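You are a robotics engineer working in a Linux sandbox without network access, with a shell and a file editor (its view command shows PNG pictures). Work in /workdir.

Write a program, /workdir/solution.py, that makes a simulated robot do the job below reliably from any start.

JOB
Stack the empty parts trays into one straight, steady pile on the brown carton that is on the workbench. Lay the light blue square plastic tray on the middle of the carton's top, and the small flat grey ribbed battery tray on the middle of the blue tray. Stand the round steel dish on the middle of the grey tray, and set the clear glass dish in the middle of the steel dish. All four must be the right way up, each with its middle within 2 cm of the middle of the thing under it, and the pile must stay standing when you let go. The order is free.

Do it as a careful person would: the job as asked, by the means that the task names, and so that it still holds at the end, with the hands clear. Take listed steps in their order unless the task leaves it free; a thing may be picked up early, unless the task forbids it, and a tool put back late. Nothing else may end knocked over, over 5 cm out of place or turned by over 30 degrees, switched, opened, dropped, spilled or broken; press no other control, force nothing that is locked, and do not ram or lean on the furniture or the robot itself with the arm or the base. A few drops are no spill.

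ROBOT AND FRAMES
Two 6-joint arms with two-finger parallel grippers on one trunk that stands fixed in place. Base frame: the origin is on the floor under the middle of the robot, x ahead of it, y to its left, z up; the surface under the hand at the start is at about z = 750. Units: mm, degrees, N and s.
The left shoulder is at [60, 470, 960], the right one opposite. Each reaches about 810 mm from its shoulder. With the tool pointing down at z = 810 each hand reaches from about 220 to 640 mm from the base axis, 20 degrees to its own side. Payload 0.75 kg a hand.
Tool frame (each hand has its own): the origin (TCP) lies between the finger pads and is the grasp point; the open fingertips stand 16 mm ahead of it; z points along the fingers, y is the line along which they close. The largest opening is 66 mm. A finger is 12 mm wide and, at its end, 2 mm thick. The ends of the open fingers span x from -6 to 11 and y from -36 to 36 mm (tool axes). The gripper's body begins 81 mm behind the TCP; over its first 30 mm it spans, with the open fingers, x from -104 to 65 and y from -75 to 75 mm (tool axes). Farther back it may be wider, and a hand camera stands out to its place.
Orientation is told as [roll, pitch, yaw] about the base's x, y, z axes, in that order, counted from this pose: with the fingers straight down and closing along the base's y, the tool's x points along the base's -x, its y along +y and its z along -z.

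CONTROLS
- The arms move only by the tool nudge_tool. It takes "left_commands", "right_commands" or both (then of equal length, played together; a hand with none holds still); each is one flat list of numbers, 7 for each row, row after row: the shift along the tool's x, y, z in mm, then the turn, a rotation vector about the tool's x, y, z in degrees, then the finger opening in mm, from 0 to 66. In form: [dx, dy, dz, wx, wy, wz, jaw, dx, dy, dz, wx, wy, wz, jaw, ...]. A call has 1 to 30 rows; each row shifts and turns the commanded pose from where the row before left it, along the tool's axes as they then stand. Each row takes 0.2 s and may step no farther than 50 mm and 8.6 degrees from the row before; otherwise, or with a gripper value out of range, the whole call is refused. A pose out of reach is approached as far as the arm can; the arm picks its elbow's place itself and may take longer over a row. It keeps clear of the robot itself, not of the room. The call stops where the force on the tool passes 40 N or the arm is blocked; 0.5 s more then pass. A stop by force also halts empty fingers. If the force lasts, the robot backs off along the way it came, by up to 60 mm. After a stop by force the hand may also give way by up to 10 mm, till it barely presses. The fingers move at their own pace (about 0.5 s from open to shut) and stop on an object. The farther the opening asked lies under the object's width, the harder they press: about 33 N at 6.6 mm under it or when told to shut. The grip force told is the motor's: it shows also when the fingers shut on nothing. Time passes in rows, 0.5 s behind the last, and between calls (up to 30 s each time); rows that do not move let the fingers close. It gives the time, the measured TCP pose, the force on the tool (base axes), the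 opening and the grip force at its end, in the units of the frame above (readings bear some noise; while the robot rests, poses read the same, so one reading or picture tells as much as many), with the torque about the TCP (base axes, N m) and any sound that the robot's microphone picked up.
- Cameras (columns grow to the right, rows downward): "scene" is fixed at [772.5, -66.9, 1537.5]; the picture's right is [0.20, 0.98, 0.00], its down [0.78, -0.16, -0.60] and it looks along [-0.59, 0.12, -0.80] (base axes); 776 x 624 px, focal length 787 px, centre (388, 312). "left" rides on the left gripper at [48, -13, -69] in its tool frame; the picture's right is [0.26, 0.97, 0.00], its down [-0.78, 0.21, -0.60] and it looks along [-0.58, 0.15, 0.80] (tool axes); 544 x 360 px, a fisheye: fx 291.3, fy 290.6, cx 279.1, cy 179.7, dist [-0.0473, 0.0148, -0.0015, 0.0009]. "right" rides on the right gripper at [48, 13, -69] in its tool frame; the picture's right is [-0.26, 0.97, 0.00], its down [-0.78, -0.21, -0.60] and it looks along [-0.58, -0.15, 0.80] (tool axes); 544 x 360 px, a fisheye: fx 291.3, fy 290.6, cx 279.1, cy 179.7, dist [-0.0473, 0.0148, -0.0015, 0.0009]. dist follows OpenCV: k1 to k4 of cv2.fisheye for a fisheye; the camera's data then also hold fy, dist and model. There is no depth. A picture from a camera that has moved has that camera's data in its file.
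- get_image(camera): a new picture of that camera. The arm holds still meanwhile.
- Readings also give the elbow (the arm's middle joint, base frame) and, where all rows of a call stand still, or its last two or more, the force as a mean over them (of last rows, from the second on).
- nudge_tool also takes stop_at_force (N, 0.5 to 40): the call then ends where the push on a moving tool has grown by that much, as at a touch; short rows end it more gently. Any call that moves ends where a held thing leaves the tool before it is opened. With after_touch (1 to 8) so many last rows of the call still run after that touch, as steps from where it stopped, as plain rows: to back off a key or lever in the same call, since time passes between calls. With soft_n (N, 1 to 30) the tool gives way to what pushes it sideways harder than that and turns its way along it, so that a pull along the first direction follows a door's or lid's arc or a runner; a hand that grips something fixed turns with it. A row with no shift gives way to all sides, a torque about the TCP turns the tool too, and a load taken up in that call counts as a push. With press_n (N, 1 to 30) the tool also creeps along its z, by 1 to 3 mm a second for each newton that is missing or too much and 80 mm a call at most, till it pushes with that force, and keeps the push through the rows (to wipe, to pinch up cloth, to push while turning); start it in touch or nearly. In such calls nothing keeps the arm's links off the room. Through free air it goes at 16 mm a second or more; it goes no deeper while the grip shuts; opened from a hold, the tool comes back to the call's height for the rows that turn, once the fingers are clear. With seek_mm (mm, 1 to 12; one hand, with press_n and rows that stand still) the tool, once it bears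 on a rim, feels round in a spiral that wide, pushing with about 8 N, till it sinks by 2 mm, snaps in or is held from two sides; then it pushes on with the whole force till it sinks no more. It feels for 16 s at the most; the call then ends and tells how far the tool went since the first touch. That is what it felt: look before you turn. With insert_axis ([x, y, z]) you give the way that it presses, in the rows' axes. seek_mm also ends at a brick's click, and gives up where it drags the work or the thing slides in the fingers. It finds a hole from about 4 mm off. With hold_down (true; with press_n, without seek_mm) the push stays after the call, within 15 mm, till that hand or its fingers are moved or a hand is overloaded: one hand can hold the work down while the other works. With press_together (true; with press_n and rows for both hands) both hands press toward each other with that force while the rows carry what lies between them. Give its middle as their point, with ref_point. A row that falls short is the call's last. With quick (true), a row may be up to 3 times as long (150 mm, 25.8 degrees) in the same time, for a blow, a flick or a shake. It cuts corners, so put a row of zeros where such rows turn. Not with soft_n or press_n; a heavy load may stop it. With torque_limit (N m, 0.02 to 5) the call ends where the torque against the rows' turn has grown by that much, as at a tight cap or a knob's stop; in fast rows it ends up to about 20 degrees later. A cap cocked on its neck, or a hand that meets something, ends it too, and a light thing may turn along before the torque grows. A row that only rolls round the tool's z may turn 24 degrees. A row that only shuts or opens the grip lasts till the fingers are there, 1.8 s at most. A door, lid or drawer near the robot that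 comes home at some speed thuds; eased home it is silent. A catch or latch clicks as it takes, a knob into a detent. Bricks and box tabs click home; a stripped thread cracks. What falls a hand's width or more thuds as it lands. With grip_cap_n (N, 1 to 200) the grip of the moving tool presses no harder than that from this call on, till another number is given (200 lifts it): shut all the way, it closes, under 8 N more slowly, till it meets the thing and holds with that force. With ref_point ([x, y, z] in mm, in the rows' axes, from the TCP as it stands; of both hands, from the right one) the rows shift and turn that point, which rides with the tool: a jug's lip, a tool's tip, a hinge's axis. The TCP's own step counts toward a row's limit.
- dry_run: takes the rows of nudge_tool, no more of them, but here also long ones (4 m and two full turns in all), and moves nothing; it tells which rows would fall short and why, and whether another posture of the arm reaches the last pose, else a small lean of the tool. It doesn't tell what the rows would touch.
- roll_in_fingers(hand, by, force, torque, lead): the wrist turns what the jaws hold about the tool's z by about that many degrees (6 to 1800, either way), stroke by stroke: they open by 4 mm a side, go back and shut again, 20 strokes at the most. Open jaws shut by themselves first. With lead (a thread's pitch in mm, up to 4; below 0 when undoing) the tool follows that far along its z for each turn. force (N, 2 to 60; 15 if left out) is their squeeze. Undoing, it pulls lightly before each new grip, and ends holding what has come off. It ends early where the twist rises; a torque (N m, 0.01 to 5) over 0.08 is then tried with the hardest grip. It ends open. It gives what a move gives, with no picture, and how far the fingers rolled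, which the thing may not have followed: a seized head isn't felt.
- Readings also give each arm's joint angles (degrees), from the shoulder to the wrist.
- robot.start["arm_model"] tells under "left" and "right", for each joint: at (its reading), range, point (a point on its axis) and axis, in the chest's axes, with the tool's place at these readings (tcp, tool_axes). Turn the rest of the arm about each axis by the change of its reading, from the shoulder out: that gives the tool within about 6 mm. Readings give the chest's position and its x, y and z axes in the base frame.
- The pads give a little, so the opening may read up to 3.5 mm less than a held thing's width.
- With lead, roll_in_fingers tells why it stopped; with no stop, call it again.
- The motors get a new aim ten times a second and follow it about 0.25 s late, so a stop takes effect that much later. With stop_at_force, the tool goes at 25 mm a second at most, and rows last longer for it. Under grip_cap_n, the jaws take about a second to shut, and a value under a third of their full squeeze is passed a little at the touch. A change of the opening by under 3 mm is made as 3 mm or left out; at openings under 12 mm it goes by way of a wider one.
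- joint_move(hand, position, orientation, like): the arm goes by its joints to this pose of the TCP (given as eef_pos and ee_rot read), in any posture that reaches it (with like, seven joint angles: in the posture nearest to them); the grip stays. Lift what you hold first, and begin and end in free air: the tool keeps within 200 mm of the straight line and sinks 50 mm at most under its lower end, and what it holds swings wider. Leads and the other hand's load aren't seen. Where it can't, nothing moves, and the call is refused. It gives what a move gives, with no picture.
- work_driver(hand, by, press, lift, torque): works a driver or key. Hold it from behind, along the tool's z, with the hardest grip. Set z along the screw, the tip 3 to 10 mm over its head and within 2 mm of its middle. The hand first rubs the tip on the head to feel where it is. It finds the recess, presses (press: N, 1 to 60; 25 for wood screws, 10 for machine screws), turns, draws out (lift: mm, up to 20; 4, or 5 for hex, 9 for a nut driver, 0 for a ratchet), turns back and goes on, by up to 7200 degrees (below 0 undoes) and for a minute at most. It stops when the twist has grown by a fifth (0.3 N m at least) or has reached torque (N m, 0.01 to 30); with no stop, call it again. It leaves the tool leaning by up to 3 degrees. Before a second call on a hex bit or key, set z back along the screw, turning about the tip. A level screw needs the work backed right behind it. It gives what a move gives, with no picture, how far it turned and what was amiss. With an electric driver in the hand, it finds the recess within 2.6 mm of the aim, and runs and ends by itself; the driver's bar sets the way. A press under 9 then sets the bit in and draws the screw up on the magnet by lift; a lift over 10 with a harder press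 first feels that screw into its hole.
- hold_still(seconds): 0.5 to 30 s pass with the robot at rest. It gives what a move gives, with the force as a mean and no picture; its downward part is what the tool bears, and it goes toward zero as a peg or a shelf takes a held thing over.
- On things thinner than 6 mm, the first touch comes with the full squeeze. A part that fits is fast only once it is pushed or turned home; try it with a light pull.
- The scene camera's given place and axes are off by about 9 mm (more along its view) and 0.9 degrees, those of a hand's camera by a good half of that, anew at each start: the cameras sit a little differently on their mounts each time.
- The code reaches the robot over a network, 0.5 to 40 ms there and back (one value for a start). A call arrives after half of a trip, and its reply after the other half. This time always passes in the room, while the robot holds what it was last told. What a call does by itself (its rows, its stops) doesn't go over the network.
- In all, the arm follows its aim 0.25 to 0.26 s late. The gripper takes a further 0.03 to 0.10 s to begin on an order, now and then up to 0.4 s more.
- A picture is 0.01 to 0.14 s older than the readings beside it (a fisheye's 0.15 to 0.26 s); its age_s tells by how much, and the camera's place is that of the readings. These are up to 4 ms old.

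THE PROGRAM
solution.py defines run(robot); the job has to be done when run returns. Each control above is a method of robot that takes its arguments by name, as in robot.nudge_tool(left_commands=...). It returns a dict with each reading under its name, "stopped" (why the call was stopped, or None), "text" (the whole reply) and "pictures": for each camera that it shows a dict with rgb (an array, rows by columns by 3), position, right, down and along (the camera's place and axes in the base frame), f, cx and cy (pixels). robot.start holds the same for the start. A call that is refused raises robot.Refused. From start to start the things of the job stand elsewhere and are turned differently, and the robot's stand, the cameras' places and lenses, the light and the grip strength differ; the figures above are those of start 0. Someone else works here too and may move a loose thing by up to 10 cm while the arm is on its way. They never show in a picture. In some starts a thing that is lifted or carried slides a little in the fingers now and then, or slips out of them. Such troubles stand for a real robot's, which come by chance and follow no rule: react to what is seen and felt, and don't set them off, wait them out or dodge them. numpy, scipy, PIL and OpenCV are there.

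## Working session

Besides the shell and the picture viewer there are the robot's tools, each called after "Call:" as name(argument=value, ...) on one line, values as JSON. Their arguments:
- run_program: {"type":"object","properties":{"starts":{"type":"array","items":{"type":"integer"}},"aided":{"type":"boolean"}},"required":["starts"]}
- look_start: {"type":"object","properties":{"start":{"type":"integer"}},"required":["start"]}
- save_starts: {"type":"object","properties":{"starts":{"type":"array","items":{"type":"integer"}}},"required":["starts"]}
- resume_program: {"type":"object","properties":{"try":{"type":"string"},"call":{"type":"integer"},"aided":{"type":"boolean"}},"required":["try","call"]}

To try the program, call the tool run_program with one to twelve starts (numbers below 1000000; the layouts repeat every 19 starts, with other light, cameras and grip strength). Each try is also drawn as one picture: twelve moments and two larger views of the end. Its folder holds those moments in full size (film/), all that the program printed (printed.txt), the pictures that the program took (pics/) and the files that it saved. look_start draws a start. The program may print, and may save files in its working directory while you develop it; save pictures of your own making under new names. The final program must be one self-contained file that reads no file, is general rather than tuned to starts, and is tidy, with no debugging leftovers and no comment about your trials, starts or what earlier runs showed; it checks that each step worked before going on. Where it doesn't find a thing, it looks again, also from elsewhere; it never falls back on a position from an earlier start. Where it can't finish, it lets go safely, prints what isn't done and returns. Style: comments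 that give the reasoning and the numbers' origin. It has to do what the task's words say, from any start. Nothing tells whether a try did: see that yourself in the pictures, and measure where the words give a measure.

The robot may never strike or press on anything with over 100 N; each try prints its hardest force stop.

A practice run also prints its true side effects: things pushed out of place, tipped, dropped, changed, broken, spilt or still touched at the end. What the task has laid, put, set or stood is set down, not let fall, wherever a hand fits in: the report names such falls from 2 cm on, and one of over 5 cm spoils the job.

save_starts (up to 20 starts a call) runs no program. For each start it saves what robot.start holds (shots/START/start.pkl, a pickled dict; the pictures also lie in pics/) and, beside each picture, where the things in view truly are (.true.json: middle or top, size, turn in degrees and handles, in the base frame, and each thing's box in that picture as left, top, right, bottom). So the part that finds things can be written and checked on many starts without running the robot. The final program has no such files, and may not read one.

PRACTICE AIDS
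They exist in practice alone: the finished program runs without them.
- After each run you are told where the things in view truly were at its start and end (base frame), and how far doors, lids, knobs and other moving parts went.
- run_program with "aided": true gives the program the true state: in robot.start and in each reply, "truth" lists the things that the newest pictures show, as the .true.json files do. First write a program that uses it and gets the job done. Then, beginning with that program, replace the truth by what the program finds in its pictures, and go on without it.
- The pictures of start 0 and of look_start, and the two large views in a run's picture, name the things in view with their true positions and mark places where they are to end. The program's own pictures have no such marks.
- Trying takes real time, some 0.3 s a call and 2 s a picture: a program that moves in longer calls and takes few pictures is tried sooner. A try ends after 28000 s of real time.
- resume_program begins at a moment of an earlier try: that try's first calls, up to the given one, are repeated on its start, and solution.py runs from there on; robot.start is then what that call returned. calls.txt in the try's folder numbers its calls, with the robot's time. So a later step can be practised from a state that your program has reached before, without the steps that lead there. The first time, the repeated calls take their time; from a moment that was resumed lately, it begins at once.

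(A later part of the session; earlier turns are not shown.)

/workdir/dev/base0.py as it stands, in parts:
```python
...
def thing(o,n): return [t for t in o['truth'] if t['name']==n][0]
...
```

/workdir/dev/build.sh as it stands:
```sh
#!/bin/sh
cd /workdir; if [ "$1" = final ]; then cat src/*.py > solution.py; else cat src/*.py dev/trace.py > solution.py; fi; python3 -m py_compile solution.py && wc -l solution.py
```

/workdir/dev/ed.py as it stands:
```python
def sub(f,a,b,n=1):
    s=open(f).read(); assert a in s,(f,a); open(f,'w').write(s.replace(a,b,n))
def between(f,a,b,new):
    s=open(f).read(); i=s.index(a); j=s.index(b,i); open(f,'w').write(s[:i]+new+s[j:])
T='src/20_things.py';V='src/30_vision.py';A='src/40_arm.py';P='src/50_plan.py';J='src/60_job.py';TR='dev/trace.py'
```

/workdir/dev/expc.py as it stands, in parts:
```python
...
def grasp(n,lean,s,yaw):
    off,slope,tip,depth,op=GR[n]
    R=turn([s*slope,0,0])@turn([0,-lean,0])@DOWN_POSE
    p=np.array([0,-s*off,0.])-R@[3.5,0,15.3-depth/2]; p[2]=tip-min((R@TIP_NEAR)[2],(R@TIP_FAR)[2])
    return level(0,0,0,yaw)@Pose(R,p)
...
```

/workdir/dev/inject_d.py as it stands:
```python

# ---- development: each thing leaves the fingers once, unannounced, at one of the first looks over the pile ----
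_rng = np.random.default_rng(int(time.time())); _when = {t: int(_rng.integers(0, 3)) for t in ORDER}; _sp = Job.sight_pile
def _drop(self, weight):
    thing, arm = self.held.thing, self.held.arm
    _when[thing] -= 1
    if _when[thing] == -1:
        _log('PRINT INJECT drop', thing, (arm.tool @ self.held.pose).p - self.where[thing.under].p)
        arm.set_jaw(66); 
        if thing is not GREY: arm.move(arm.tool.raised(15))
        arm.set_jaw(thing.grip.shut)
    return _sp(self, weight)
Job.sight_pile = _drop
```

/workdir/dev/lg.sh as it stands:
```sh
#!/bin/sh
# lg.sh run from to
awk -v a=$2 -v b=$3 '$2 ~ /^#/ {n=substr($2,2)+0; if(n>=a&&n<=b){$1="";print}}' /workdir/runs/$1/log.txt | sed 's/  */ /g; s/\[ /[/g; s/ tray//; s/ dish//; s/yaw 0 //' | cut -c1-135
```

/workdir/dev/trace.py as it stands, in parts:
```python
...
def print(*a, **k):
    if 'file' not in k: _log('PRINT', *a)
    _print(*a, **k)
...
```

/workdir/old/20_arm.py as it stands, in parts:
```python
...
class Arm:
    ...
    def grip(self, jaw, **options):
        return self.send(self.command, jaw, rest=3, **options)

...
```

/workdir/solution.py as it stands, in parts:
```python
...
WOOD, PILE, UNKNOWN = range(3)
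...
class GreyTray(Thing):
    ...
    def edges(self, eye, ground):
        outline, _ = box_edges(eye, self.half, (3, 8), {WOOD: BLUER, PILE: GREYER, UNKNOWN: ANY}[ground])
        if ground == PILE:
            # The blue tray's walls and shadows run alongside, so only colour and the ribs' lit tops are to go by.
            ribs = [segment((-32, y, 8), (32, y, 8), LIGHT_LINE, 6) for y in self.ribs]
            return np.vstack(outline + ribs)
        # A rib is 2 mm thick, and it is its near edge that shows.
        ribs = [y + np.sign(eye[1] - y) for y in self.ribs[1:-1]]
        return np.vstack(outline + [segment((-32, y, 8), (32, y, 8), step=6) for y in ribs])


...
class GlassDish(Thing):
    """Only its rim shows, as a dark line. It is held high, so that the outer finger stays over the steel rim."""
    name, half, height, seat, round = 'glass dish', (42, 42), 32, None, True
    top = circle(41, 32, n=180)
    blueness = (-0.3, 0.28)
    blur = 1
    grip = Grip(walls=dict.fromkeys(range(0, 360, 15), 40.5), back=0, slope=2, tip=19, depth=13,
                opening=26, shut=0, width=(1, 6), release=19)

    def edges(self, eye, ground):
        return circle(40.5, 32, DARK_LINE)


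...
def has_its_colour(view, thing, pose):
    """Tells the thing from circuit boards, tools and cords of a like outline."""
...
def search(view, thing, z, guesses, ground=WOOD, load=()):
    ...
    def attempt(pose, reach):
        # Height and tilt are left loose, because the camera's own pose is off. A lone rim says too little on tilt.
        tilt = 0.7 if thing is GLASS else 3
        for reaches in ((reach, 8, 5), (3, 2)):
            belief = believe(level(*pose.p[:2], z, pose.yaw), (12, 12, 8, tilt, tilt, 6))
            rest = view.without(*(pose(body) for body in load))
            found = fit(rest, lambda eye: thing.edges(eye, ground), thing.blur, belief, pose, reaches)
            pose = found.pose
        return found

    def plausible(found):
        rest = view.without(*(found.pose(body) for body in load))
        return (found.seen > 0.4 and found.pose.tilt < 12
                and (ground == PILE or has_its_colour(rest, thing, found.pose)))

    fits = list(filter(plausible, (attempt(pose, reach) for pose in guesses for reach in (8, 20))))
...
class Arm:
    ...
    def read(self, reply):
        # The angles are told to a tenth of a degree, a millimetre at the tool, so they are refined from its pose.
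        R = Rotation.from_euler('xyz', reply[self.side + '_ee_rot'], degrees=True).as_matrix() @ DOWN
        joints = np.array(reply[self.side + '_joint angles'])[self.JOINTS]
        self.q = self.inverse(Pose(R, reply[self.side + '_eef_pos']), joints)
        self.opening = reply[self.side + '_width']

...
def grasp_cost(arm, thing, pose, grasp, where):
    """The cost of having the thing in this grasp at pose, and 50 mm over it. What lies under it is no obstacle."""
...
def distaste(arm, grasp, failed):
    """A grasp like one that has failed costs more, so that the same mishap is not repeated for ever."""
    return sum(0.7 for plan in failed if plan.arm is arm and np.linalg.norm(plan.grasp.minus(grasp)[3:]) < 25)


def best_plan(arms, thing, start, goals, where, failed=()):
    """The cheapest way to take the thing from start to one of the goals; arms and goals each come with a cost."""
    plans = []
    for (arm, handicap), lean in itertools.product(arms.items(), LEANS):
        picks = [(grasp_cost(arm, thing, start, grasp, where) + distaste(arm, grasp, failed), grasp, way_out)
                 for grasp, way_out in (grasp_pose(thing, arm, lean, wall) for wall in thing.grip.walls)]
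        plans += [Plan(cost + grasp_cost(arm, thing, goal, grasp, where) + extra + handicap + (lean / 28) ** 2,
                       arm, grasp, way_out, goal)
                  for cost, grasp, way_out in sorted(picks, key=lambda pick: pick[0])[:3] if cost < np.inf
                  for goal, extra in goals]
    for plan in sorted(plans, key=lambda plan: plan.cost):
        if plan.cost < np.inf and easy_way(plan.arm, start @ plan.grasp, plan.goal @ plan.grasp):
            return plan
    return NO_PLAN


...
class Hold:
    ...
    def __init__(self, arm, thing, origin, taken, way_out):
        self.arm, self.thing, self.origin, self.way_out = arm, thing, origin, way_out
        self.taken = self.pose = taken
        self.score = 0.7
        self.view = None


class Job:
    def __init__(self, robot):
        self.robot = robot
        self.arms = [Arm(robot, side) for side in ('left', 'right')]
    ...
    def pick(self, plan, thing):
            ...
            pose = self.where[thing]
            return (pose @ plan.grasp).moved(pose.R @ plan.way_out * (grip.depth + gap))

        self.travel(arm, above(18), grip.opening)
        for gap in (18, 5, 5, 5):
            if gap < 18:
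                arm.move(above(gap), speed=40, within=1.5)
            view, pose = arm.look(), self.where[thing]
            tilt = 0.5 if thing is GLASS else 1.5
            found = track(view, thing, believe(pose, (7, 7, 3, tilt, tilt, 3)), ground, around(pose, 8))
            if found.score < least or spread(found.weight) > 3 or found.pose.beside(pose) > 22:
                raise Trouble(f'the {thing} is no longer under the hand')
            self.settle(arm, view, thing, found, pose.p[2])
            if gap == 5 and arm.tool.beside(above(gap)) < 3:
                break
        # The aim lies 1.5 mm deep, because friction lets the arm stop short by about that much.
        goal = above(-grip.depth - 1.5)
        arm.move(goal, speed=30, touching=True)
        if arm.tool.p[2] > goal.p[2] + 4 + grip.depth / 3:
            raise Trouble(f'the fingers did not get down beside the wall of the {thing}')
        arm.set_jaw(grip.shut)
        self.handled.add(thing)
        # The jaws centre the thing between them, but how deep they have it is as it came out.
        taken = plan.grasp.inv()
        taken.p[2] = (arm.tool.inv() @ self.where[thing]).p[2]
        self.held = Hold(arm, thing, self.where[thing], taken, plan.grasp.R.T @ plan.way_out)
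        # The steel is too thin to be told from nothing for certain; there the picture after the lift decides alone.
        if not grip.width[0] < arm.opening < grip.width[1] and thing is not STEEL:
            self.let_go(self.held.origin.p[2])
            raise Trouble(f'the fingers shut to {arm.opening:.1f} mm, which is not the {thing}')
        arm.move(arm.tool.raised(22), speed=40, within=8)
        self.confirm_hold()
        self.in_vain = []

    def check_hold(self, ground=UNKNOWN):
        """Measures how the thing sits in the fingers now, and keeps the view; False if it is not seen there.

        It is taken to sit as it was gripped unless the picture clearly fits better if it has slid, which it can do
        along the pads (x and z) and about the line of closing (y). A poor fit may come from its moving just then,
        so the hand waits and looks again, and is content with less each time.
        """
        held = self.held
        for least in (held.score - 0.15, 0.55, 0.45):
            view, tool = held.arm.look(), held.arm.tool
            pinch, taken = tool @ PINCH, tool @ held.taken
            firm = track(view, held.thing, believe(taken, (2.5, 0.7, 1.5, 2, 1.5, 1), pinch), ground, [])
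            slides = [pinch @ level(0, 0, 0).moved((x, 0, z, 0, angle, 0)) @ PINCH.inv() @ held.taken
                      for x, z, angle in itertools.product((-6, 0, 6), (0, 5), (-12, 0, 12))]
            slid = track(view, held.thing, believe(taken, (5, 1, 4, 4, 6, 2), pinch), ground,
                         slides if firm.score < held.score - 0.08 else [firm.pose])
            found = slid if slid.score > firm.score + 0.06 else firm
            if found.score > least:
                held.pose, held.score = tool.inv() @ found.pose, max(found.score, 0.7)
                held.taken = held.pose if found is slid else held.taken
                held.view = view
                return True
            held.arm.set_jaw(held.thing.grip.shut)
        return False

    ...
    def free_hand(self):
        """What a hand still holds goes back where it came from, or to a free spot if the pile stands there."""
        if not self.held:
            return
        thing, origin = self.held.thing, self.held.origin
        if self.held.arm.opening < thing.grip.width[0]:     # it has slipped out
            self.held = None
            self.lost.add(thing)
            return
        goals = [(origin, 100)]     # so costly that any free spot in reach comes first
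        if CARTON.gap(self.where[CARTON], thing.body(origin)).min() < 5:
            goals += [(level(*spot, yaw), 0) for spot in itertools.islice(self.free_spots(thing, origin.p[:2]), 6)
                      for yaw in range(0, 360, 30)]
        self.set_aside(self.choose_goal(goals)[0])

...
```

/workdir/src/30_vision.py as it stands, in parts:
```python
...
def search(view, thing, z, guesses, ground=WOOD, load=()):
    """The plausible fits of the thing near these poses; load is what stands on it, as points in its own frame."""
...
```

```bash
cd /workdir; sh dev/lg.sh 034_start205 234 312 | head -60; sh dev/lg.sh 034_start202 210 258
```

```text
 #234 PRINT INJECT drop glass [-1.9 0.1 60.7]
 #235 jaw 66 65.7 0.0 bias [-1.1 -0. -0.6 3.8 -0.3 -3.2]
 #237 jaw 0 0.0 23.0 bias [-1.1 -0. -0.6 3.8 -0.3 -3.2]
 #238 hold glass 0.02 0.44 s0 [-0. -0. -0.1 -0. 0.1 -0. ] err [1.6 -3.5 59.6] tilt 1.4/10 sp2.3
 #238 hold* glass 0.07 0.41 s1 [0.1 -6.1 -1.3 0. 0.7 -0.7] err [1.9 -9.5 58.4] tilt 1.8/10 sp3.0
 #239 jaw 0 0.0 22.7 bias [-1.1 -0. -0.6 3.8 -0.3 -3.2]
 #240 hold glass 0.02 0.46 s0 [-0. -0.1 -0.1 -0. 0.1 -0. ] err [2. -3.8 60.5] tilt 1.2/10 sp2.3
 #240 hold* glass 0.07 0.42 s2 [-0. -6.2 -1.9 -0.5 1. -0.7] err [2.3 -9.7 58.7] tilt 1.6/10 sp3.0
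 #241 jaw 0 0.0 22.2 bias [-1.1 -0. -0.6 3.8 -0.3 -3.2]
 #242 hold glass 0.03 0.46 s0 [0. -0. -0. 0. 0. -0.] err [2.1 -4. 61.5] tilt 1.1/10 sp2.2
 #242 hold* glass 0.06 0.42 s1 [0. -5.9 -1.4 0.3 0.9 -0.7] err [2.3 -10. 60.1] tilt 2.0/10 sp3.0
 #243 jaw 0 0.0 22.9 bias [-1.1 -0. -0.6 3.8 -0.3 -3.2]
 #243 PRINT Trouble: the glass is not seen in the fingers.
 #243 find
 #245 sight glass 0.57 1.00 z831 err [15.8 -21.8 2.8] tilt 0.2/10 | 0.52 1.00 z831 err [1.6 2.9 4.1] yaw 0 tilt 0.4/10
 #247 sight glass 0.48 1.00 z831 err [-5.5 0.3 8.4] tilt 0.3/10 | 0.43 1.00 z816 err [12.6 -12. -17.8] yaw 0 tilt 0.3/10
 #249 sight glass 0.46 1.00 z831 err [-7.7 -2.7 7.4] tilt 0.1/10 | 0.39 1.00 z831 err [9.6 -3.3 -6.6] yaw 0 tilt 0.4/10
 #251 sight glass 0.36 1.00 z831 err [8.4 -4.6 1.1] tilt 0.4/10 | 0.36 1.00 z831 err [-6.2 2.1 5.7] yaw 0 tilt 0.2/10
 #253 sight glass 0.43 1.00 z831 err [-8. 0.1 5.6] tilt 0.1/10 | 0.40 1.00 z831 err [10.2 -3.8 -2.9] yaw 0 tilt 0.4/10
 #256 sight glass 0.49 1.00 z750 err [106.3 -476.4 -85. ] tilt 0.2/10
 #258 sight glass 0.56 0.96 z750 err [98.5 -469.4 -75.4] tilt 0.1/10
 #261 sight glass 0.36 1.00 z816 err [-3. 3.5 -13.6] tilt 0.0/10
 #263 sight glass
 #265 sight glass 0.62 1.00 z750 err [72.2 -415. -78. ] tilt 0.2/10 | 0.62 1.00 z750 err [66.4 -405.7 -73.4] yaw 0 tilt 0.1/10
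 #268 sight glass 0.59 0.84 z750 err [96.9 -481.2 -83.9] tilt 0.2/10
 #270 sight glass 0.54 1.00 z750 err [90.2 -473.9 -74.5] tilt 0.2/10
 #273 sight glass 0.61 1.00 z750 err [78. -414. -83.3] tilt 0.4/10 | 0.61 1.00 z750 err [71.1 -401.2 -78.4] yaw 0 tilt 0.2/10
 #276 sight glass 0.64 0.81 z750 err [94.5 -475.9 -84. ] tilt 0.3/10
 #278 sight glass 0.55 0.77 z750 err [88.8 -472.7 -79. ] tilt 0.0/10
 #281 sight glass 0.49 1.00 z808 err [-4.7 4.1 -37.7] tilt 0.2/10 | 0.43 1.00 z816 err [-12.7 10.9 -31.9] yaw 0 tilt 0.2/10
 #283 sight glass 0.40 1.00 z750 err [96.1 -356.8 -84.4] tilt 0.1/10 | 0.39 1.00 z750 err [90.8 -349.5 -79.6] yaw 0 tilt 0.3/10
 #285 sight glass 0.38 1.00 z831 err [6.2 -4.1 -2.6] tilt 0.3/10 | 0.36 1.00 z816 err [-5.3 5.4 -8.9] yaw 0 tilt 0.4/10
 #287 sight glass
 #290 sight glass 0.60 1.00 z750 err [59.8 -473.2 -72.6] tilt 0.4/10 | 0.58 0.53 z750 err [81.6 -368.3 -81.6] yaw 0 tilt 0.2/10
 #292 sight glass 0.49 1.00 z750 err [94.9 -488.6 -84.5] tilt 0.2/10
 #294 sight glass 0.53 1.00 z750 err [89.7 -479.8 -75.4] tilt 0.2/10 | 0.41 0.76 z750 err [111.4 -372.1 -91.6] yaw 0 tilt 0.1/10
 #296 sight glass 0.48 0.44 z816 err [47. -73.7 -15.8] tilt 0.2/10 | 0.46 0.46 z808 err [63.5 -57.9 -23.2] yaw 0 tilt 0.2/10
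 #298 sight glass 0.56 1.00 z750 err [81. -468. -74.4] tilt 0.3/10 | 0.43 0.68 z750 err [100.1 -364. -84.7] yaw 0 tilt 0.1/10
 #300 sight glass 0.64 0.73 z750 err [81.8 -485.7 -78.9] tilt 0.1/10
 #303 sight glass
 #305 sight glass
 #308 sight glass 0.59 1.00 z750 err [54.6 -498.4 -74.1] tilt 0.6/10 | 0.52 0.43 z750 err [75.1 -387.7 -81.8] yaw 0 tilt 0.1/10
 #310 sight glass 0.54 1.00 z750 err [81.7 -495.7 -74.3] tilt 0.3/10
 #310 PRINT Trouble: the glass is nowhere to be seen.
 #310 find
 #312 sight glass 0.57 1.00 z831 err [15.9 -21.8 2.9] tilt 0.3/10 | 0.52 1.00 z831 err [1.7 2.8 4.3] yaw 0 tilt 0.4/10
 #210 PRINT INJECT drop glass [4.5 2.4 58.6]
 #211 jaw 66 66.0 0.1 bias [-0.7 -0.1 -0.2 1.9 -1.5 1.3]
 #213 jaw 0 0.0 24.6 bias [-0.7 -0.1 -0.2 1.9 -1.5 1.3]
 #214 hold glass 0.08 0.48 s0 [-0.6 0.9 -0.1 -0. 0.1 0.1] err [10.5 2.8 57.2] tilt 1.0/9 sp1.4
 #214 hold* glass 0.14 0.47 s1 [-0.1 1.6 3.1 2.4 -0.8 0.3] err [10.7 2.9 60.4] tilt 3.5/9 sp2.9
 #215 jaw 0 0.0 25.6 bias [-0.7 -0.1 -0.2 1.9 -1.5 1.3]
 #216 hold glass 0.09 0.48 s0 [-0.6 0.9 -0.3 -0.1 0.2 0.1] err [10.5 2.7 57.4] tilt 0.9/9 sp1.4
 #216 hold* glass 0.15 0.46 s1 [-0.2 1.7 3.3 2.6 -0.7 0.3] err [10.7 2.8 61. ] tilt 3.7/9 sp2.9
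 #217 jaw 0 0.0 25.0 bias [-0.7 -0.1 -0.2 1.9 -1.5 1.3]
 #218 hold glass 0.10 0.48 s0 [-0.6 1. -0.1 -0. 0.1 0.1] err [10.9 3.3 58.1] tilt 1.1/9 sp1.3
 #218 hold* glass 0.15 0.47 s1 [-0.1 1.7 3.3 2.4 -0.9 0.3] err [11.1 3.3 61.4] tilt 3.7/9 sp2.8
 #219 jaw 0 0.0 24.6 bias [-0.7 -0.1 -0.2 1.9 -1.5 1.3]
 #219 PRINT Trouble: the glass is not seen in the fingers.
 #219 find
 #220 move [-5. -11.4 -2.2 -0.9 -0.5 0.3]
 #221 sight glass 0.57 1.00 z831 err [22.7 45.2 3.6] tilt 0.4/9 | 0.55 1.00 z816 err [19.8 36.3 -5.1] yaw 0 tilt 0.8/9
 #223 sight glass 0.55 0.79 z831 err [3.4 -1.9 7.4] tilt 0.3/9 | 0.45 0.77 z808 err [22.2 -17.5 -19.4] yaw 0 tilt 0.2/9
 #225 sight glass 0.50 0.91 z808 err [14.8 -11.3 -23.5] tilt 0.1/9 | 0.51 0.88 z831 err [5.1 -2.1 5.1] yaw 0 tilt 0.7/9
 #227 sight glass 0.64 1.00 z750 err [163.8 -394.4 -73.9] tilt 0.4/9 | 0.64 1.00 z750 err [159.6 -384.1 -69.2] yaw 0 tilt 0.2/9
 #229 sight glass 0.50 1.00 z816 err [14.3 -2.6 -3.9] tilt 0.3/9 | 0.46 1.00 z831 err [6.2 -2.6 0.6] yaw 0 tilt 0.6/9
 #229 PLAN glass left 0.0 lean 5 [480. 2. 59. 0.] [477. 2. 59. -1.] goal [345.4 81.1 831. ] 1
 #229 inspect_pile
 #231 sight carton 0.79 0.76 z750 err [7.8 -1.5 -0.2] yaw -1 tilt 0.2/0 | 0.61 0.76 z750 err [9.2 -12.9 -2.3] yaw -0 tilt 1.2/0
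 #231 track blue 0.85 0.45 s0 [-0.1 -0.1 -1.1 0.1 -0.3 0. ] err [8.6 -1.8 -1.1] yaw -0 tilt 0.3/0 sp0.8
 #231 track grey 0.31 0.24 s2 [-5.3 -1.9 -0.2 0. -0. 0.8] err [1.4 -3.3 -0.7] yaw -1 tilt 0.0/0 sp1.7
 #231 track steel 0.53 0.37 s1 [-1. 4.7 0.3 -0.1 0. -0. ] err [7.1 3.8 -0.7] tilt 0.1/0 sp1.0
 #231 PILE carto [332. 79. 750.] t0 blue [333. 78. 800.] t0 grey [337. 81. 809.] t0 steel [337. 82. 817.5] t0
 #233 sight glass 0.63 1.00 z750 err [165.2 -396.9 -75. ] tilt 0.4/9 | 0.64 1.00 z750 err [161.4 -387.6 -70.5] yaw 0 tilt 0.2/9
 #235 sight glass 0.51 1.00 z831 err [5.3 -1.6 3.2] tilt 0.9/9 | 0.48 1.00 z808 err [13.1 -8.3 -19.7] yaw 0 tilt 0.3/9
 #235 PLAN glass left 0.0 lean 5 [476. 2. 59. -1.] [477. 2. 59. -1.] goal [345.1 81.1 831. ] 1
 #235 pick
 #238 track glass 0.47 0.79 s2 [-0.3 -1.6 3.5 0.1 -0.2 0. ] err [5.1 -3. 6.7] tilt 0.2/9 sp1.0
 #238 PRINT Trouble: the glass is no longer under the hand.
 #238 PLAN glass left 0.1 lean 5 [455. -1. 57. 33.] [477. 2. 59. -1.] goal [345.1 81.1 831. ] 31
 #238 inspect_pile
 #239 move [-0.6 0.5 -4.5 0.7 0.5 0.1]
 #241 sight carton 0.79 0.76 z750 err [7.8 -1.3 -0.2] yaw -1 tilt 0.2/0 | 0.62 0.76 z750 err [9. -12.9 -1.6] yaw -0 tilt 1.3/0
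 #241 track blue 0.87 0.47 s0 [-0.2 0.4 -1. 0. -0.2 -0.1] err [8.5 -1.1 -1. ] yaw -0 tilt 0.2/0 sp0.8
 #241 track grey 0.33 0.21 s2 [-5. -2.1 -0.3 0. -0. 1.1] err [1.6 -2.8 -0.8] yaw -0 tilt 0.0/0 sp1.8
 #241 track steel 0.58 0.23 s1 [-1.1 4.3 -0.4 -0.1 -0.1 0. ] err [6.8 4.1 -1.4] tilt 0.2/0 sp1.8
 #241 PILE carto [332. 79. 750.] t0 blue [333. 78. 800.] t0 grey [337. 81. 809.] t0 steel [337. 82. 817.5] t0
 #243 sight glass 0.62 1.00 z750 err [165.7 -398.8 -75.2] tilt 0.4/9 | 0.63 1.00 z750 err [161.7 -389.2 -70.4] yaw 0 tilt 0.2/9
 #245 sight glass 0.53 1.00 z808 err [11.2 -6.5 -11.4] tilt 0.2/9 | 0.42 1.00 z816 err [-1.8 -1. -15. ] yaw 0 tilt 0.1/9
 #245 PLAN glass left 0.1 lean 5 [459. -1. 55. 33.] [476. 2. 59. -1.] goal [345. 81.8 831. ] 31
 #245 pick
 #248 track glass 0.49 0.79 s1 [-3.4 0.6 1.7 0. 0. 0. ] err [7.8 -5.9 -9.7] tilt 0.0/9 sp0.9
 #251 track glass 0.52 0.72 s0 [0.2 -2.2 -1.2 0. 0. -0. ] err [8. -8.2 -10.9] tilt 0.0/9 sp0.9
 #252 move touch [0.4 1.1 1.2 0.2 -0.1 -0.4]
 #253 jaw 0 5.9 33.2 bias [-0.7 -0.1 -0.2 2. -1.4 1.3]
 #254 move [-0.4 1.3 -3.9 0.8 0.6 0.2]
 #255 hold glass 0.13 0.46 s0 [-0.1 -0. -0.3 -0. 0.3 -0. ] err [8.5 0.4 -7.5] tilt 1.0/8 sp1.3
 #255 hold* glass 0.76 0.40 s4 [1.3 -1.5 7.8 6.3 -2.9 0. ] err [9. -2.8 0.4] tilt 7.5/8 sp2.7
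 #255 vantage [0. 0. 50.]
 #256 move [-0.5 0.4 -4.2 0.5 0.4 -0.2]
 #258 hold glass 0.84 0.40 s0 [-0. -0. -0.1 -0.1 0.2 -0. ] err [9.9 -1.6 -0.1] tilt 0.5/3 sp1.1
 #258 hold+ glass 0.85 0.40 s0 [0.1 -0.3 0.1 -0.6 -0. -0. ] err [9.9 -1.7 0.1] tilt 0.5/3 sp2.4
 #258 track blue 0.90 0.27 s0 [-1.2 0.5 0.5 -0.1 -0. 0.1] err [7.3 -0.5 0.5] yaw -0 tilt 0.1/0 sp1.0
 #258 track steel 0.21 0.82 s1 [0.5 1.1 0.2 -0.1 0.4 0.1] err [14.3 4.5 -39.8] tilt 0.4/22 sp0.7
 #258 line_up
```

```bash
cd /workdir; python3 - <<'E'
import glob,re,collections
d=collections.defaultdict(list)
for f in sorted(glob.glob('runs/0*/log.txt')):
    th=None
    for l in open(f):
        m=re.search(r'PLAN (\w+)',l)
        if m: th=m.group(1)
        m=re.search(r'jaw (0|30) ([-\d.]+) ([-\d.]+)',l)
        if m and th: d[th].append((float(m.group(2)),float(m.group(3)),f[5:17]))
for k,v in d.items():
    c=collections.Counter(round(x[0],1) for x in v)
    print(k,sorted(c.items()))
print([x for x in d['steel'] if x[0]<0.85 and not x[2].startswith('034')])
E
ls runs | wc -l; head -12 runs/029_start300/calls.txt | cut -c1-200; ls runs/029_start300
```

```text
blue [(0.0, 13), (2.6, 1), (2.7, 3), (2.8, 3), (2.9, 40), (3.0, 13), (3.1, 17), (3.2, 6)]
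grey [(29.6, 4), (29.7, 5), (29.8, 1), (29.9, 1), (41.6, 5), (41.7, 8), (41.8, 31), (41.9, 23), (42.0, 13), (42.1, 1), (42.2, 4)]
steel [(0.0, 12), (0.6, 1), (0.7, 6), (0.8, 7), (0.9, 3), (1.0, 6), (1.1, 5), (1.2, 1), (1.3, 4), (1.4, 2), (1.5, 4), (1.6, 5), (1.7, 4), (1.8, 5), (1.9, 3), (2.0, 3), (2.1, 2), (2.2, 7), (2.3, 6), (2.4, 5), (2.6, 1)]
glass [(0.0, 15), (2.2, 7), (2.3, 9), (2.4, 6), (2.5, 3), (2.6, 1), (2.7, 2), (2.8, 3), (2.9, 3), (3.0, 1), (3.1, 4), (3.2, 2), (3.3, 1), (3.4, 4), (3.5, 5), (3.6, 4), (3.7, 2), (3.8, 11), (3.9, 2), (5.9, 1), (7.5, 1)]
[(0.7, 33.5, '011_start0/l'), (0.6, 33.5, '011_start1/l'), (0.7, 32.8, '012_start0/l'), (0.7, 33.0, '012_start3/l'), (0.7, 32.5, '012_start3/l'), (0.7, 33.4, '012_start3/l'), (0.8, 32.8, '013_start5/l'), (0.8, 33.4, '015_start17/'), (0.8, 33.3, '016_start17/'), (0.7, 25.8, '018_start9/l'), (0.8, 33.6, '025_start207'), (0.8, 27.0, '030_start282'), (0.8, 33.0, '032_start208'), (0.8, 32.9, '033_start208')]
114head: cannot open 'runs/029_start300/calls.txt' for reading: No such file or directory
ls: cannot access 'runs/029_start300': No such file or directory
```

```bash
cd /workdir; python3 - <<'E'
exec(open('dev/ed.py').read())
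sub(J,"""        # The steel is too thin to be told from nothing for certain; there the picture after the lift decides alone.
        if not grip.width[0] < arm.opening < grip.width[1] and thing is not STEEL:
""","""        if not grip.width[0] < arm.opening < grip.width[1]:
""")
sub(J,"""            tilt = 0.5 if thing is GLASS else 1.5
""","""            tilt = 3 if ground == PILE else 0.5 if thing is GLASS else 1.5
""")
sub(J,"""        for least in (held.score - 0.15, 0.55, 0.45):
            view, tool""","""        for least in (held.score - 0.15, 0.55, 0.45):
            if held.is_empty():
                break
            view, tool""")
sub(J,"""        if self.held.arm.opening < thing.grip.width[0]:     # it has slipped out
""","""        if self.held.is_empty():
""")
sub(J,"""        self.score = 0.7
        self.view = None
""","""        self.score = 0.7
        self.view = None

    def is_empty(self):
        \"\"\"Whether the jaws have run on, because the thing has slipped out.\"\"\"
        return self.arm.opening < self.thing.grip.width[0]
""")
sub(V,"""        # Height and tilt are left loose, because the camera's own pose is off. A lone rim says too little on tilt.
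        tilt = 0.7 if thing is GLASS else 3
""","""        # Height and tilt are left loose, because the camera's own pose is off, and on the pile a thing may lie
        # askew. The glass's faint rim says little on tilt, so where it must stand level it is held to that.
        tilt = 6 if ground == PILE else 0.7 if thing is GLASS else 3
""")
sub(V,"""        return (found.seen > 0.4 and found.pose.tilt < 12
                and (ground == PILE or has_its_colour(rest, thing, found.pose)))
""","""        if ground == PILE:
            return found.seen > 0.4 and found.pose.tilt < 20
        return found.seen > 0.4 and found.pose.tilt < 12 and has_its_colour(rest, thing, found.pose)
""")
sub(P,"""def best_plan(""","""def dip(pose, grasp):
    \"\"\"A thing that lies askew is not taken by its low side, where the fingers would reach into the layer below.\"\"\"
    return max(0, pose.p[2] + grasp.p[2] - (pose @ grasp).p[2]) / 2


def best_plan(""")
sub(P,"""        picks = [(grasp_cost(arm, thing, start, grasp, where) + distaste(arm, grasp, failed), grasp, way_out)
""","""        picks = [(grasp_cost(arm, thing, start, grasp, where) + dip(start, grasp) + distaste(arm, grasp, failed),
                  grasp, way_out)
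""")
sub(T,"width=(1, 6), release=19","width=(1, 5.2), release=19")
E
sh dev/build.sh && cat dev/inject_d.py >> solution.py
```

```text
1506 solution.py
```

Call:
run_program(starts=[202,205,213,216,221,233], aided=true)

```text
start 202: the program ran to its end; ended at 411 s after 236 calls; force stops 0; side effects: cell tray tipped; cell tray was dropped, not set down; picture: runs/035_start202/film.png
truly, at the start (base frame, mm): board holder middle [400.0, 270.0, 797.0], turned 180.0 degrees; sensor board carton middle [332.0, 79.0, 775.0], turned -89.0 degrees; battery tray middle [283.0, -163.0, 754.0], turned 180.0 degrees; steel parts dish middle [333.0, -339.0, 763.0], turned -108.0 degrees; glass dish middle [286.0, 246.0, 766.0], turned -4.0 degrees; solder wire dispenser middle [486.0, -128.0, 758.0], turned 2.0 degrees; sensor board middle [570.0, -130.0, 756.0], turned -96.0 degrees; wire reel middle [400.0, 270.0, 770.0], turned 180.0 degrees; fume extractor switch middle [703.0, -163.0, 883.0], turned to -12.0 degrees (shut -12.0, open 12.0); controller board middle [570.0, 0.0, 758.0], turned -83.0 degrees; soldering iron cord middle [571.0, -338.0, 757.0]; soldering iron middle [677.0, -240.0, 794.0], turned -90.0 degrees; extractor rotor middle [728.0, -120.0, 815.0], turned to 0.0 degrees (shut 0.0, open 360.0); fume extractor middle [735.0, -120.0, 824.0], turned -90.0 degrees; soldering iron stand middle [705.0, -240.0, 779.0], turned 180.0 degrees; cross screwdriver middle [590.0, 185.0, 765.0], turned -175.0 degrees
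truly, at the end (base frame, mm): board holder middle [334.0, 78.0, 807.0], turned -179.0 degrees; sensor board carton middle [332.0, 79.0, 775.0], turned -89.0 degrees; steel parts dish middle [333.0, -339.0, 763.0], turned -108.0 degrees; glass dish middle [286.0, 246.0, 766.0], turned -4.0 degrees; cartridge fuse middle [495.0, -500.0, 753.0], turned -11.0 degrees; cartridge fuse middle [495.0, -550.0, 753.0], turned -11.0 degrees; soldering iron cord middle [571.0, -338.0, 757.0]; rechargeable battery middle [600.0, -440.0, 757.0], turned 180.0 degrees; usb stick middle [538.0, -591.0, 754.0], turned -110.0 degrees; solder wire dispenser middle [486.0, -128.0, 758.0], turned 2.0 degrees; leather desk pad middle [374.0, -738.0, 751.0], turned -179.0 degrees; rechargeable battery middle [600.0, -600.0, 757.0], turned 180.0 degrees; rechargeable battery middle [580.0, -630.0, 757.0], turned 180.0 degrees; soldering iron middle [677.0, -240.0, 794.0], turned -90.0 degrees; sensor board middle [570.0, -130.0, 756.0], turned -96.0 degrees; temperature knob middle [712.0, -398.0, 782.0], turned to 0.0 degrees (shut 0.0, open 240.0)
truly, parts that move: fume extractor switch turns from -12 (shut) to 12 (open) degrees: -12 at the start, -12 to -12 on the way, -12 at the end; extractor rotor turns from 0 (shut) to 360 (open) degrees: 0 at the start, 0 to 0 on the way, 0 at the end; temperature knob turns from 0 (shut) to 240 (open) degrees: 0 at the start, 0 to 0 on the way, 0 at the end; soldering station switch turns from -12 (shut) to 12 (open) degrees: -12 at the start, -12 to -12 on the way, -12 at the end
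Trouble: the blue tray is not seen in the fingers.
Trouble: the grey tray is not seen in the fingers.
Trouble: the grey tray is no longer under the hand.
Trouble: the grey tray is no longer under the hand.
Trouble: the grey tray is not where it was last seen.
Trouble: the grey tray is no longer under the hand.
Trouble: the grey tray is no longer under the hand.
Trouble: the grey tray is not where it was last seen.
Trouble: the grey tray is nowhere to be seen.
Trouble: the grey tray is no longer under the hand.
Trouble: the grey tray is no longer under the hand.
Not done: the grey tray is not on the middle of the blue tray.
Not done: the steel dish is not on the middle of the grey tray.
Not done: the glass dish is not on the middle of the steel dish.

start 205: the program ran to its end; ended at 368 s after 252 calls; force stops 0; side effects: none; picture: runs/035_start205/film.png
truly, at the start (base frame, mm): board holder middle [450.0, 270.0, 797.0], turned 180.0 degrees; sensor board carton middle [459.0, 101.0, 775.0], turned 4.0 degrees; battery tray middle [437.0, -40.0, 754.0], turned 180.0 degrees; steel parts dish middle [458.0, -314.0, 763.0], turned -177.0 degrees; glass dish middle [307.0, 183.0, 766.0], turned -128.0 degrees; wire reel middle [450.0, 270.0, 770.0], turned 180.0 degrees; solder wire dispenser middle [536.0, -128.0, 758.0], turned 2.0 degrees; sensor board middle [620.0, -130.0, 756.0], turned -96.0 degrees; controller board middle [620.0, 0.0, 758.0], turned -83.0 degrees; cross screwdriver middle [640.0, 185.0, 765.0], turned -175.0 degrees; fume extractor switch middle [753.0, -163.0, 883.0], turned to -12.0 degrees (shut -12.0, open 12.0)
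truly, at the end (base frame, mm): board holder middle [457.0, 99.0, 807.0], turned 94.0 degrees; sensor board carton middle [459.0, 101.0, 775.0], turned 4.0 degrees; battery tray middle [449.0, 97.0, 813.0], turned -176.0 degrees; steel parts dish middle [452.0, 98.0, 830.0], turned -71.0 degrees; glass dish middle [452.0, 98.0, 848.0], turned -168.0 degrees; wire reel middle [450.0, 270.0, 770.0], turned 180.0 degrees; cartridge fuse middle [545.0, -500.0, 753.0], turned -11.0 degrees; cartridge fuse middle [545.0, -550.0, 753.0], turned -11.0 degrees; magnifying glass middle [620.0, 500.0, 759.0], turned -160.0 degrees; soldering iron cord middle [621.0, -338.0, 757.0]; solder wire dispenser middle [536.0, -128.0, 758.0], turned 2.0 degrees; usb stick middle [588.0, -591.0, 754.0], turned -110.0 degrees; rechargeable battery middle [650.0, -440.0, 757.0], turned 180.0 degrees; leather desk pad middle [424.0, -738.0, 751.0], turned -179.0 degrees; rechargeable battery middle [630.0, -630.0, 757.0], turned 180.0 degrees; rechargeable battery middle [650.0, -600.0, 757.0], turned 180.0 degrees
truly, parts that move: fume extractor switch turns from -12 (shut) to 12 (open) degrees: -12 at the start, -12 to -12 on the way, -12 at the end; extractor rotor turns from 0 (shut) to 360 (open) degrees: 0 at the start, 0 to 0 on the way, 0 at the end; temperature knob turns from 0 (shut) to 240 (open) degrees: 0 at the start, 0 to 0 on the way, 0 at the end
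Trouble: the blue tray is not seen in the fingers.
Trouble: the grey tray is not seen in the fingers.
Trouble: the steel dish is not seen in the fingers.
Trouble: the glass dish is not seen in the fingers.

start 213: the program ran to its end; ended at 391 s after 263 calls; force stops 0; side effects: none; picture: runs/035_start213/film.png
truly, at the start (base frame, mm): board holder middle [400.0, 370.0, 797.0], turned 180.0 degrees; sensor board carton middle [370.0, 130.0, 775.0], turned -102.0 degrees; battery tray middle [269.0, -7.0, 754.0], turned 180.0 degrees; steel parts dish middle [251.0, -191.0, 763.0], turned -163.0 degrees; glass dish middle [306.0, 264.0, 766.0], turned -14.0 degrees; wire reel middle [400.0, 370.0, 770.0], turned 180.0 degrees; solder wire dispenser middle [486.0, -28.0, 758.0], turned 2.0 degrees; sensor board middle [570.0, -30.0, 756.0], turned -96.0 degrees; controller board middle [570.0, 100.0, 758.0], turned -83.0 degrees; fume extractor switch middle [703.0, -63.0, 883.0], turned to -12.0 degrees (shut -12.0, open 12.0); soldering iron middle [677.0, -140.0, 794.0], turned -90.0 degrees; soldering iron cord middle [571.0, -238.0, 757.0]; cross screwdriver middle [590.0, 285.0, 765.0], turned -175.0 degrees; extractor rotor middle [728.0, -20.0, 815.0], turned to 0.0 degrees (shut 0.0, open 360.0); fume extractor middle [735.0, -20.0, 824.0], turned -90.0 degrees; magnifying glass middle [570.0, 600.0, 759.0], turned -160.0 degrees
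truly, at the end (base frame, mm): board holder middle [372.0, 129.0, 807.0], turned 79.0 degrees; sensor board carton middle [370.0, 130.0, 775.0], turned -102.0 degrees; battery tray middle [367.0, 132.0, 813.0], turned 168.0 degrees; steel parts dish middle [370.0, 132.0, 830.0], turned 8.0 degrees; glass dish middle [370.0, 132.0, 848.0], turned -6.0 degrees; cartridge fuse middle [495.0, -400.0, 753.0], turned -11.0 degrees; cartridge fuse middle [495.0, -450.0, 753.0], turned -11.0 degrees; usb stick middle [539.0, -491.0, 754.0], turned -110.0 degrees; leather desk pad middle [374.0, -638.0, 751.0], turned -179.0 degrees; rechargeable battery middle [600.0, -340.0, 757.0], turned 180.0 degrees; rechargeable battery middle [580.0, -530.0, 757.0], turned 180.0 degrees; soldering iron cord middle [571.0, -238.0, 757.0]; rechargeable battery middle [600.0, -500.0, 757.0], turned 180.0 degrees; debug adapter middle [416.0, -713.0, 766.0], turned -180.0 degrees; wire reel middle [400.0, 370.0, 770.0], turned 180.0 degrees; ribbon cable middle [414.0, -737.0, 766.0], turned to -0.0 degrees (shut 0.0, open 80.0)
truly, parts that move: fume extractor switch turns from -12 (shut) to 12 (open) degrees: -12 at the start, -12 to -12 on the way, -12 at the end; extractor rotor turns from 0 (shut) to 360 (open) degrees: 0 at the start, 0 to 0 on the way, 0 at the end; ribbon cable turns from 0 (shut) to 80 (open) degrees: -0 at the start, -0 to -0 on the way, -0 at the end
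Trouble: the blue tray is not seen in the fingers.
Trouble: the grey tray is no longer under the hand.
Trouble: the grey tray is not seen in the fingers.
Trouble: the steel dish is not seen in the fingers.
Trouble: the glass dish is not seen in the fingers.

start 216: the program ran to its end; ended at 353 s after 238 calls; force stops 0; side effects: none; picture: runs/035_start216/film.png
truly, at the start (base frame, mm): board holder middle [450.0, 320.0, 797.0], turned 180.0 degrees; sensor board carton middle [424.0, 33.0, 775.0], turned 2.0 degrees; battery tray middle [477.0, -158.0, 754.0], turned 180.0 degrees; steel parts dish middle [301.0, -91.0, 763.0], turned -86.0 degrees; glass dish middle [323.0, 282.0, 766.0], turned -69.0 degrees; wire reel middle [450.0, 320.0, 770.0], turned 180.0 degrees; solder wire dispenser middle [536.0, -78.0, 758.0], turned 2.0 degrees; sensor board middle [620.0, -80.0, 756.0], turned -96.0 degrees; cross screwdriver middle [640.0, 235.0, 765.0], turned -175.0 degrees; controller board middle [620.0, 50.0, 758.0], turned -83.0 degrees; soldering iron cord middle [621.0, -288.0, 757.0]; fume extractor switch middle [753.0, -113.0, 883.0], turned to -12.0 degrees (shut -12.0, open 12.0); soldering iron middle [727.0, -190.0, 794.0], turned -90.0 degrees; magnifying glass middle [620.0, 550.0, 759.0], turned -160.0 degrees
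truly, at the end (base frame, mm): board holder middle [425.0, 34.0, 807.0], turned -178.0 degrees; sensor board carton middle [424.0, 33.0, 775.0], turned 2.0 degrees; battery tray middle [425.0, 40.0, 813.0], turned -88.0 degrees; steel parts dish middle [426.0, 41.0, 830.0], turned 14.0 degrees; glass dish middle [426.0, 41.0, 848.0], turned -152.0 degrees; wire reel middle [450.0, 320.0, 770.0], turned 180.0 degrees; cartridge fuse middle [545.0, -450.0, 753.0], turned -11.0 degrees; cartridge fuse middle [545.0, -500.0, 753.0], turned -11.0 degrees; leather desk pad middle [424.0, -688.0, 751.0], turned -179.0 degrees; usb stick middle [589.0, -541.0, 754.0], turned -110.0 degrees; magnifying glass middle [620.0, 550.0, 759.0], turned -160.0 degrees; soldering iron cord middle [621.0, -288.0, 757.0]; rechargeable battery middle [650.0, -390.0, 757.0], turned 180.0 degrees; rechargeable battery middle [630.0, -580.0, 757.0], turned 180.0 degrees; cross screwdriver middle [640.0, 235.0, 765.0], turned -175.0 degrees; rechargeable battery middle [650.0, -550.0, 757.0], turned 180.0 degrees
truly, parts that move: fume extractor switch turns from -12 (shut) to 12 (open) degrees: -12 at the start, -12 to -12 on the way, -12 at the end; extractor rotor turns from 0 (shut) to 360 (open) degrees: 0 at the start, 0 to 0 on the way, 0 at the end
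Trouble: the blue tray is not seen in the fingers.
Trouble: the grey tray is not seen in the fingers.
Trouble: the steel dish is not seen in the fingers.
Trouble: the glass dish is not seen in the fingers.

start 221: the program ran to its end; ended at 473 s after 230 calls; force stops 0; side effects: none; picture: runs/035_start221/film.png
truly, at the start (base frame, mm): board holder middle [400.0, 270.0, 797.0], turned 180.0 degrees; sensor board carton middle [332.0, 79.0, 775.0], turned -89.0 degrees; battery tray middle [283.0, -163.0, 754.0], turned 180.0 degrees; steel parts dish middle [333.0, -339.0, 763.0], turned -108.0 degrees; glass dish middle [286.0, 246.0, 766.0], turned -4.0 degrees; solder wire dispenser middle [486.0, -128.0, 758.0], turned 2.0 degrees; wire reel middle [400.0, 270.0, 770.0], turned 180.0 degrees; sensor board middle [570.0, -130.0, 756.0], turned -96.0 degrees; soldering iron cord middle [571.0, -338.0, 757.0]; soldering iron middle [677.0, -240.0, 794.0], turned -90.0 degrees; fume extractor switch middle [703.0, -163.0, 883.0], turned to -12.0 degrees (shut -12.0, open 12.0); controller board middle [570.0, 0.0, 758.0], turned -83.0 degrees; cross screwdriver middle [590.0, 185.0, 765.0], turned -175.0 degrees; soldering iron stand middle [705.0, -240.0, 779.0], turned 180.0 degrees; extractor rotor middle [728.0, -120.0, 815.0], turned to 0.0 degrees (shut 0.0, open 360.0); rechargeable battery middle [600.0, -440.0, 757.0], turned 180.0 degrees
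truly, at the end (base frame, mm): board holder middle [312.0, 171.0, 799.0], turned -178.0 degrees; sensor board carton middle [332.0, 79.0, 775.0], turned -89.0 degrees; battery tray middle [283.0, -163.0, 754.0], turned 180.0 degrees; steel parts dish middle [333.0, -339.0, 763.0], turned -108.0 degrees; glass dish middle [286.0, 246.0, 766.0], turned -4.0 degrees; wire reel middle [400.0, 270.0, 770.0], turned 180.0 degrees; cartridge fuse middle [495.0, -500.0, 753.0], turned -11.0 degrees; cartridge fuse middle [495.0, -550.0, 753.0], turned -11.0 degrees; magnifying glass middle [570.0, 500.0, 759.0], turned -160.0 degrees; soldering iron cord middle [571.0, -338.0, 757.0]; rechargeable battery middle [600.0, -440.0, 757.0], turned 180.0 degrees; usb stick middle [538.0, -591.0, 754.0], turned -110.0 degrees; solder wire dispenser middle [486.0, -128.0, 758.0], turned 2.0 degrees; leather desk pad middle [374.0, -738.0, 751.0], turned -179.0 degrees; rechargeable battery middle [600.0, -600.0, 757.0], turned 180.0 degrees; rechargeable battery middle [580.0, -630.0, 757.0], turned 180.0 degrees
truly, parts that move: fume extractor switch turns from -12 (shut) to 12 (open) degrees: -12 at the start, -12 to -12 on the way, -12 at the end; extractor rotor turns from 0 (shut) to 360 (open) degrees: 0 at the start, 0 to 0 on the way, 0 at the end; temperature knob turns from 0 (shut) to 240 (open) degrees: 0 at the start, 0 to 0 on the way, 0 at the end
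Trouble: the left arm's move ended early (stopped in row 9 (left hand): the held thing left the tool; the commanded pose is now the measured one).
Trouble: the blue tray is no longer under the hand.
Trouble: the blue tray is no longer under the hand.
Trouble: the blue tray is not where it was last seen.
Trouble: the blue tray is nowhere to be seen.
Trouble: the blue tray is no longer under the hand.
Trouble: the blue tray is no longer under the hand.
Trouble: the blue tray is not where it was last seen.
Trouble: the blue tray is nowhere to be seen.
Trouble: the blue tray is no longer under the hand.
Not done: the blue tray is not on the middle of the carton.
Not done: the grey tray is not on the middle of the blue tray.
Not done: the steel dish is not on the middle of the grey tray.
Not done: the glass dish is not on the middle of the steel dish.

start 233: the program ran to its end; ended at 336 s after 228 calls; force stops 0; side effects: none; picture: runs/035_start233/film.png
truly, at the start (base frame, mm): board holder middle [500.0, 220.0, 797.0], turned 180.0 degrees; sensor board carton middle [510.0, 65.0, 775.0], turned 5.0 degrees; battery tray middle [526.0, -162.0, 754.0], turned 180.0 degrees; steel parts dish middle [439.0, -372.0, 763.0], turned -169.0 degrees; glass dish middle [330.0, 103.0, 766.0], turned -79.0 degrees; wire reel middle [500.0, 220.0, 770.0], turned 180.0 degrees; cross screwdriver middle [690.0, 135.0, 765.0], turned -175.0 degrees; solder wire dispenser middle [586.0, -178.0, 758.0], turned 2.0 degrees; controller board middle [670.0, -50.0, 758.0], turned -83.0 degrees; antistatic brush middle [772.0, 60.0, 756.0], turned -172.0 degrees; sensor board middle [670.0, -180.0, 756.0], turned -96.0 degrees; magnifying glass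 middle [670.0, 450.0, 759.0], turned -160.0 degrees
truly, at the end (base frame, mm): board holder middle [512.0, 64.0, 807.0], turned 140.0 degrees; sensor board carton middle [510.0, 65.0, 775.0], turned 5.0 degrees; battery tray middle [514.0, 62.0, 813.0], turned -131.0 degrees; steel parts dish middle [513.0, 63.0, 830.0], turned -33.0 degrees; glass dish middle [513.0, 63.0, 848.0], turned -131.0 degrees; wire reel middle [500.0, 220.0, 770.0], turned 180.0 degrees; cartridge fuse middle [595.0, -550.0, 753.0], turned -11.0 degrees; magnifying glass middle [670.0, 450.0, 759.0], turned -160.0 degrees; solder wire dispenser middle [586.0, -178.0, 758.0], turned 2.0 degrees; cartridge fuse middle [595.0, -600.0, 753.0], turned -11.0 degrees; soldering iron cord middle [671.0, -388.0, 757.0]
truly, parts that move: fume extractor switch turns from -12 (shut) to 12 (open) degrees: -12 at the start, -12 to -12 on the way, -12 at the end; extractor rotor turns from 0 (shut) to 360 (open) degrees: 0 at the start, 0 to 0 on the way, 0 at the end; temperature knob turns from 0 (shut) to 240 (open) degrees: 0 at the start, 0 to 0 on the way, 0 at the end
Trouble: the blue tray is not seen in the fingers.
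Trouble: the grey tray is not seen in the fingers.
Trouble: the steel dish is not seen in the fingers.
Trouble: the glass dish is not seen in the fingers.
```

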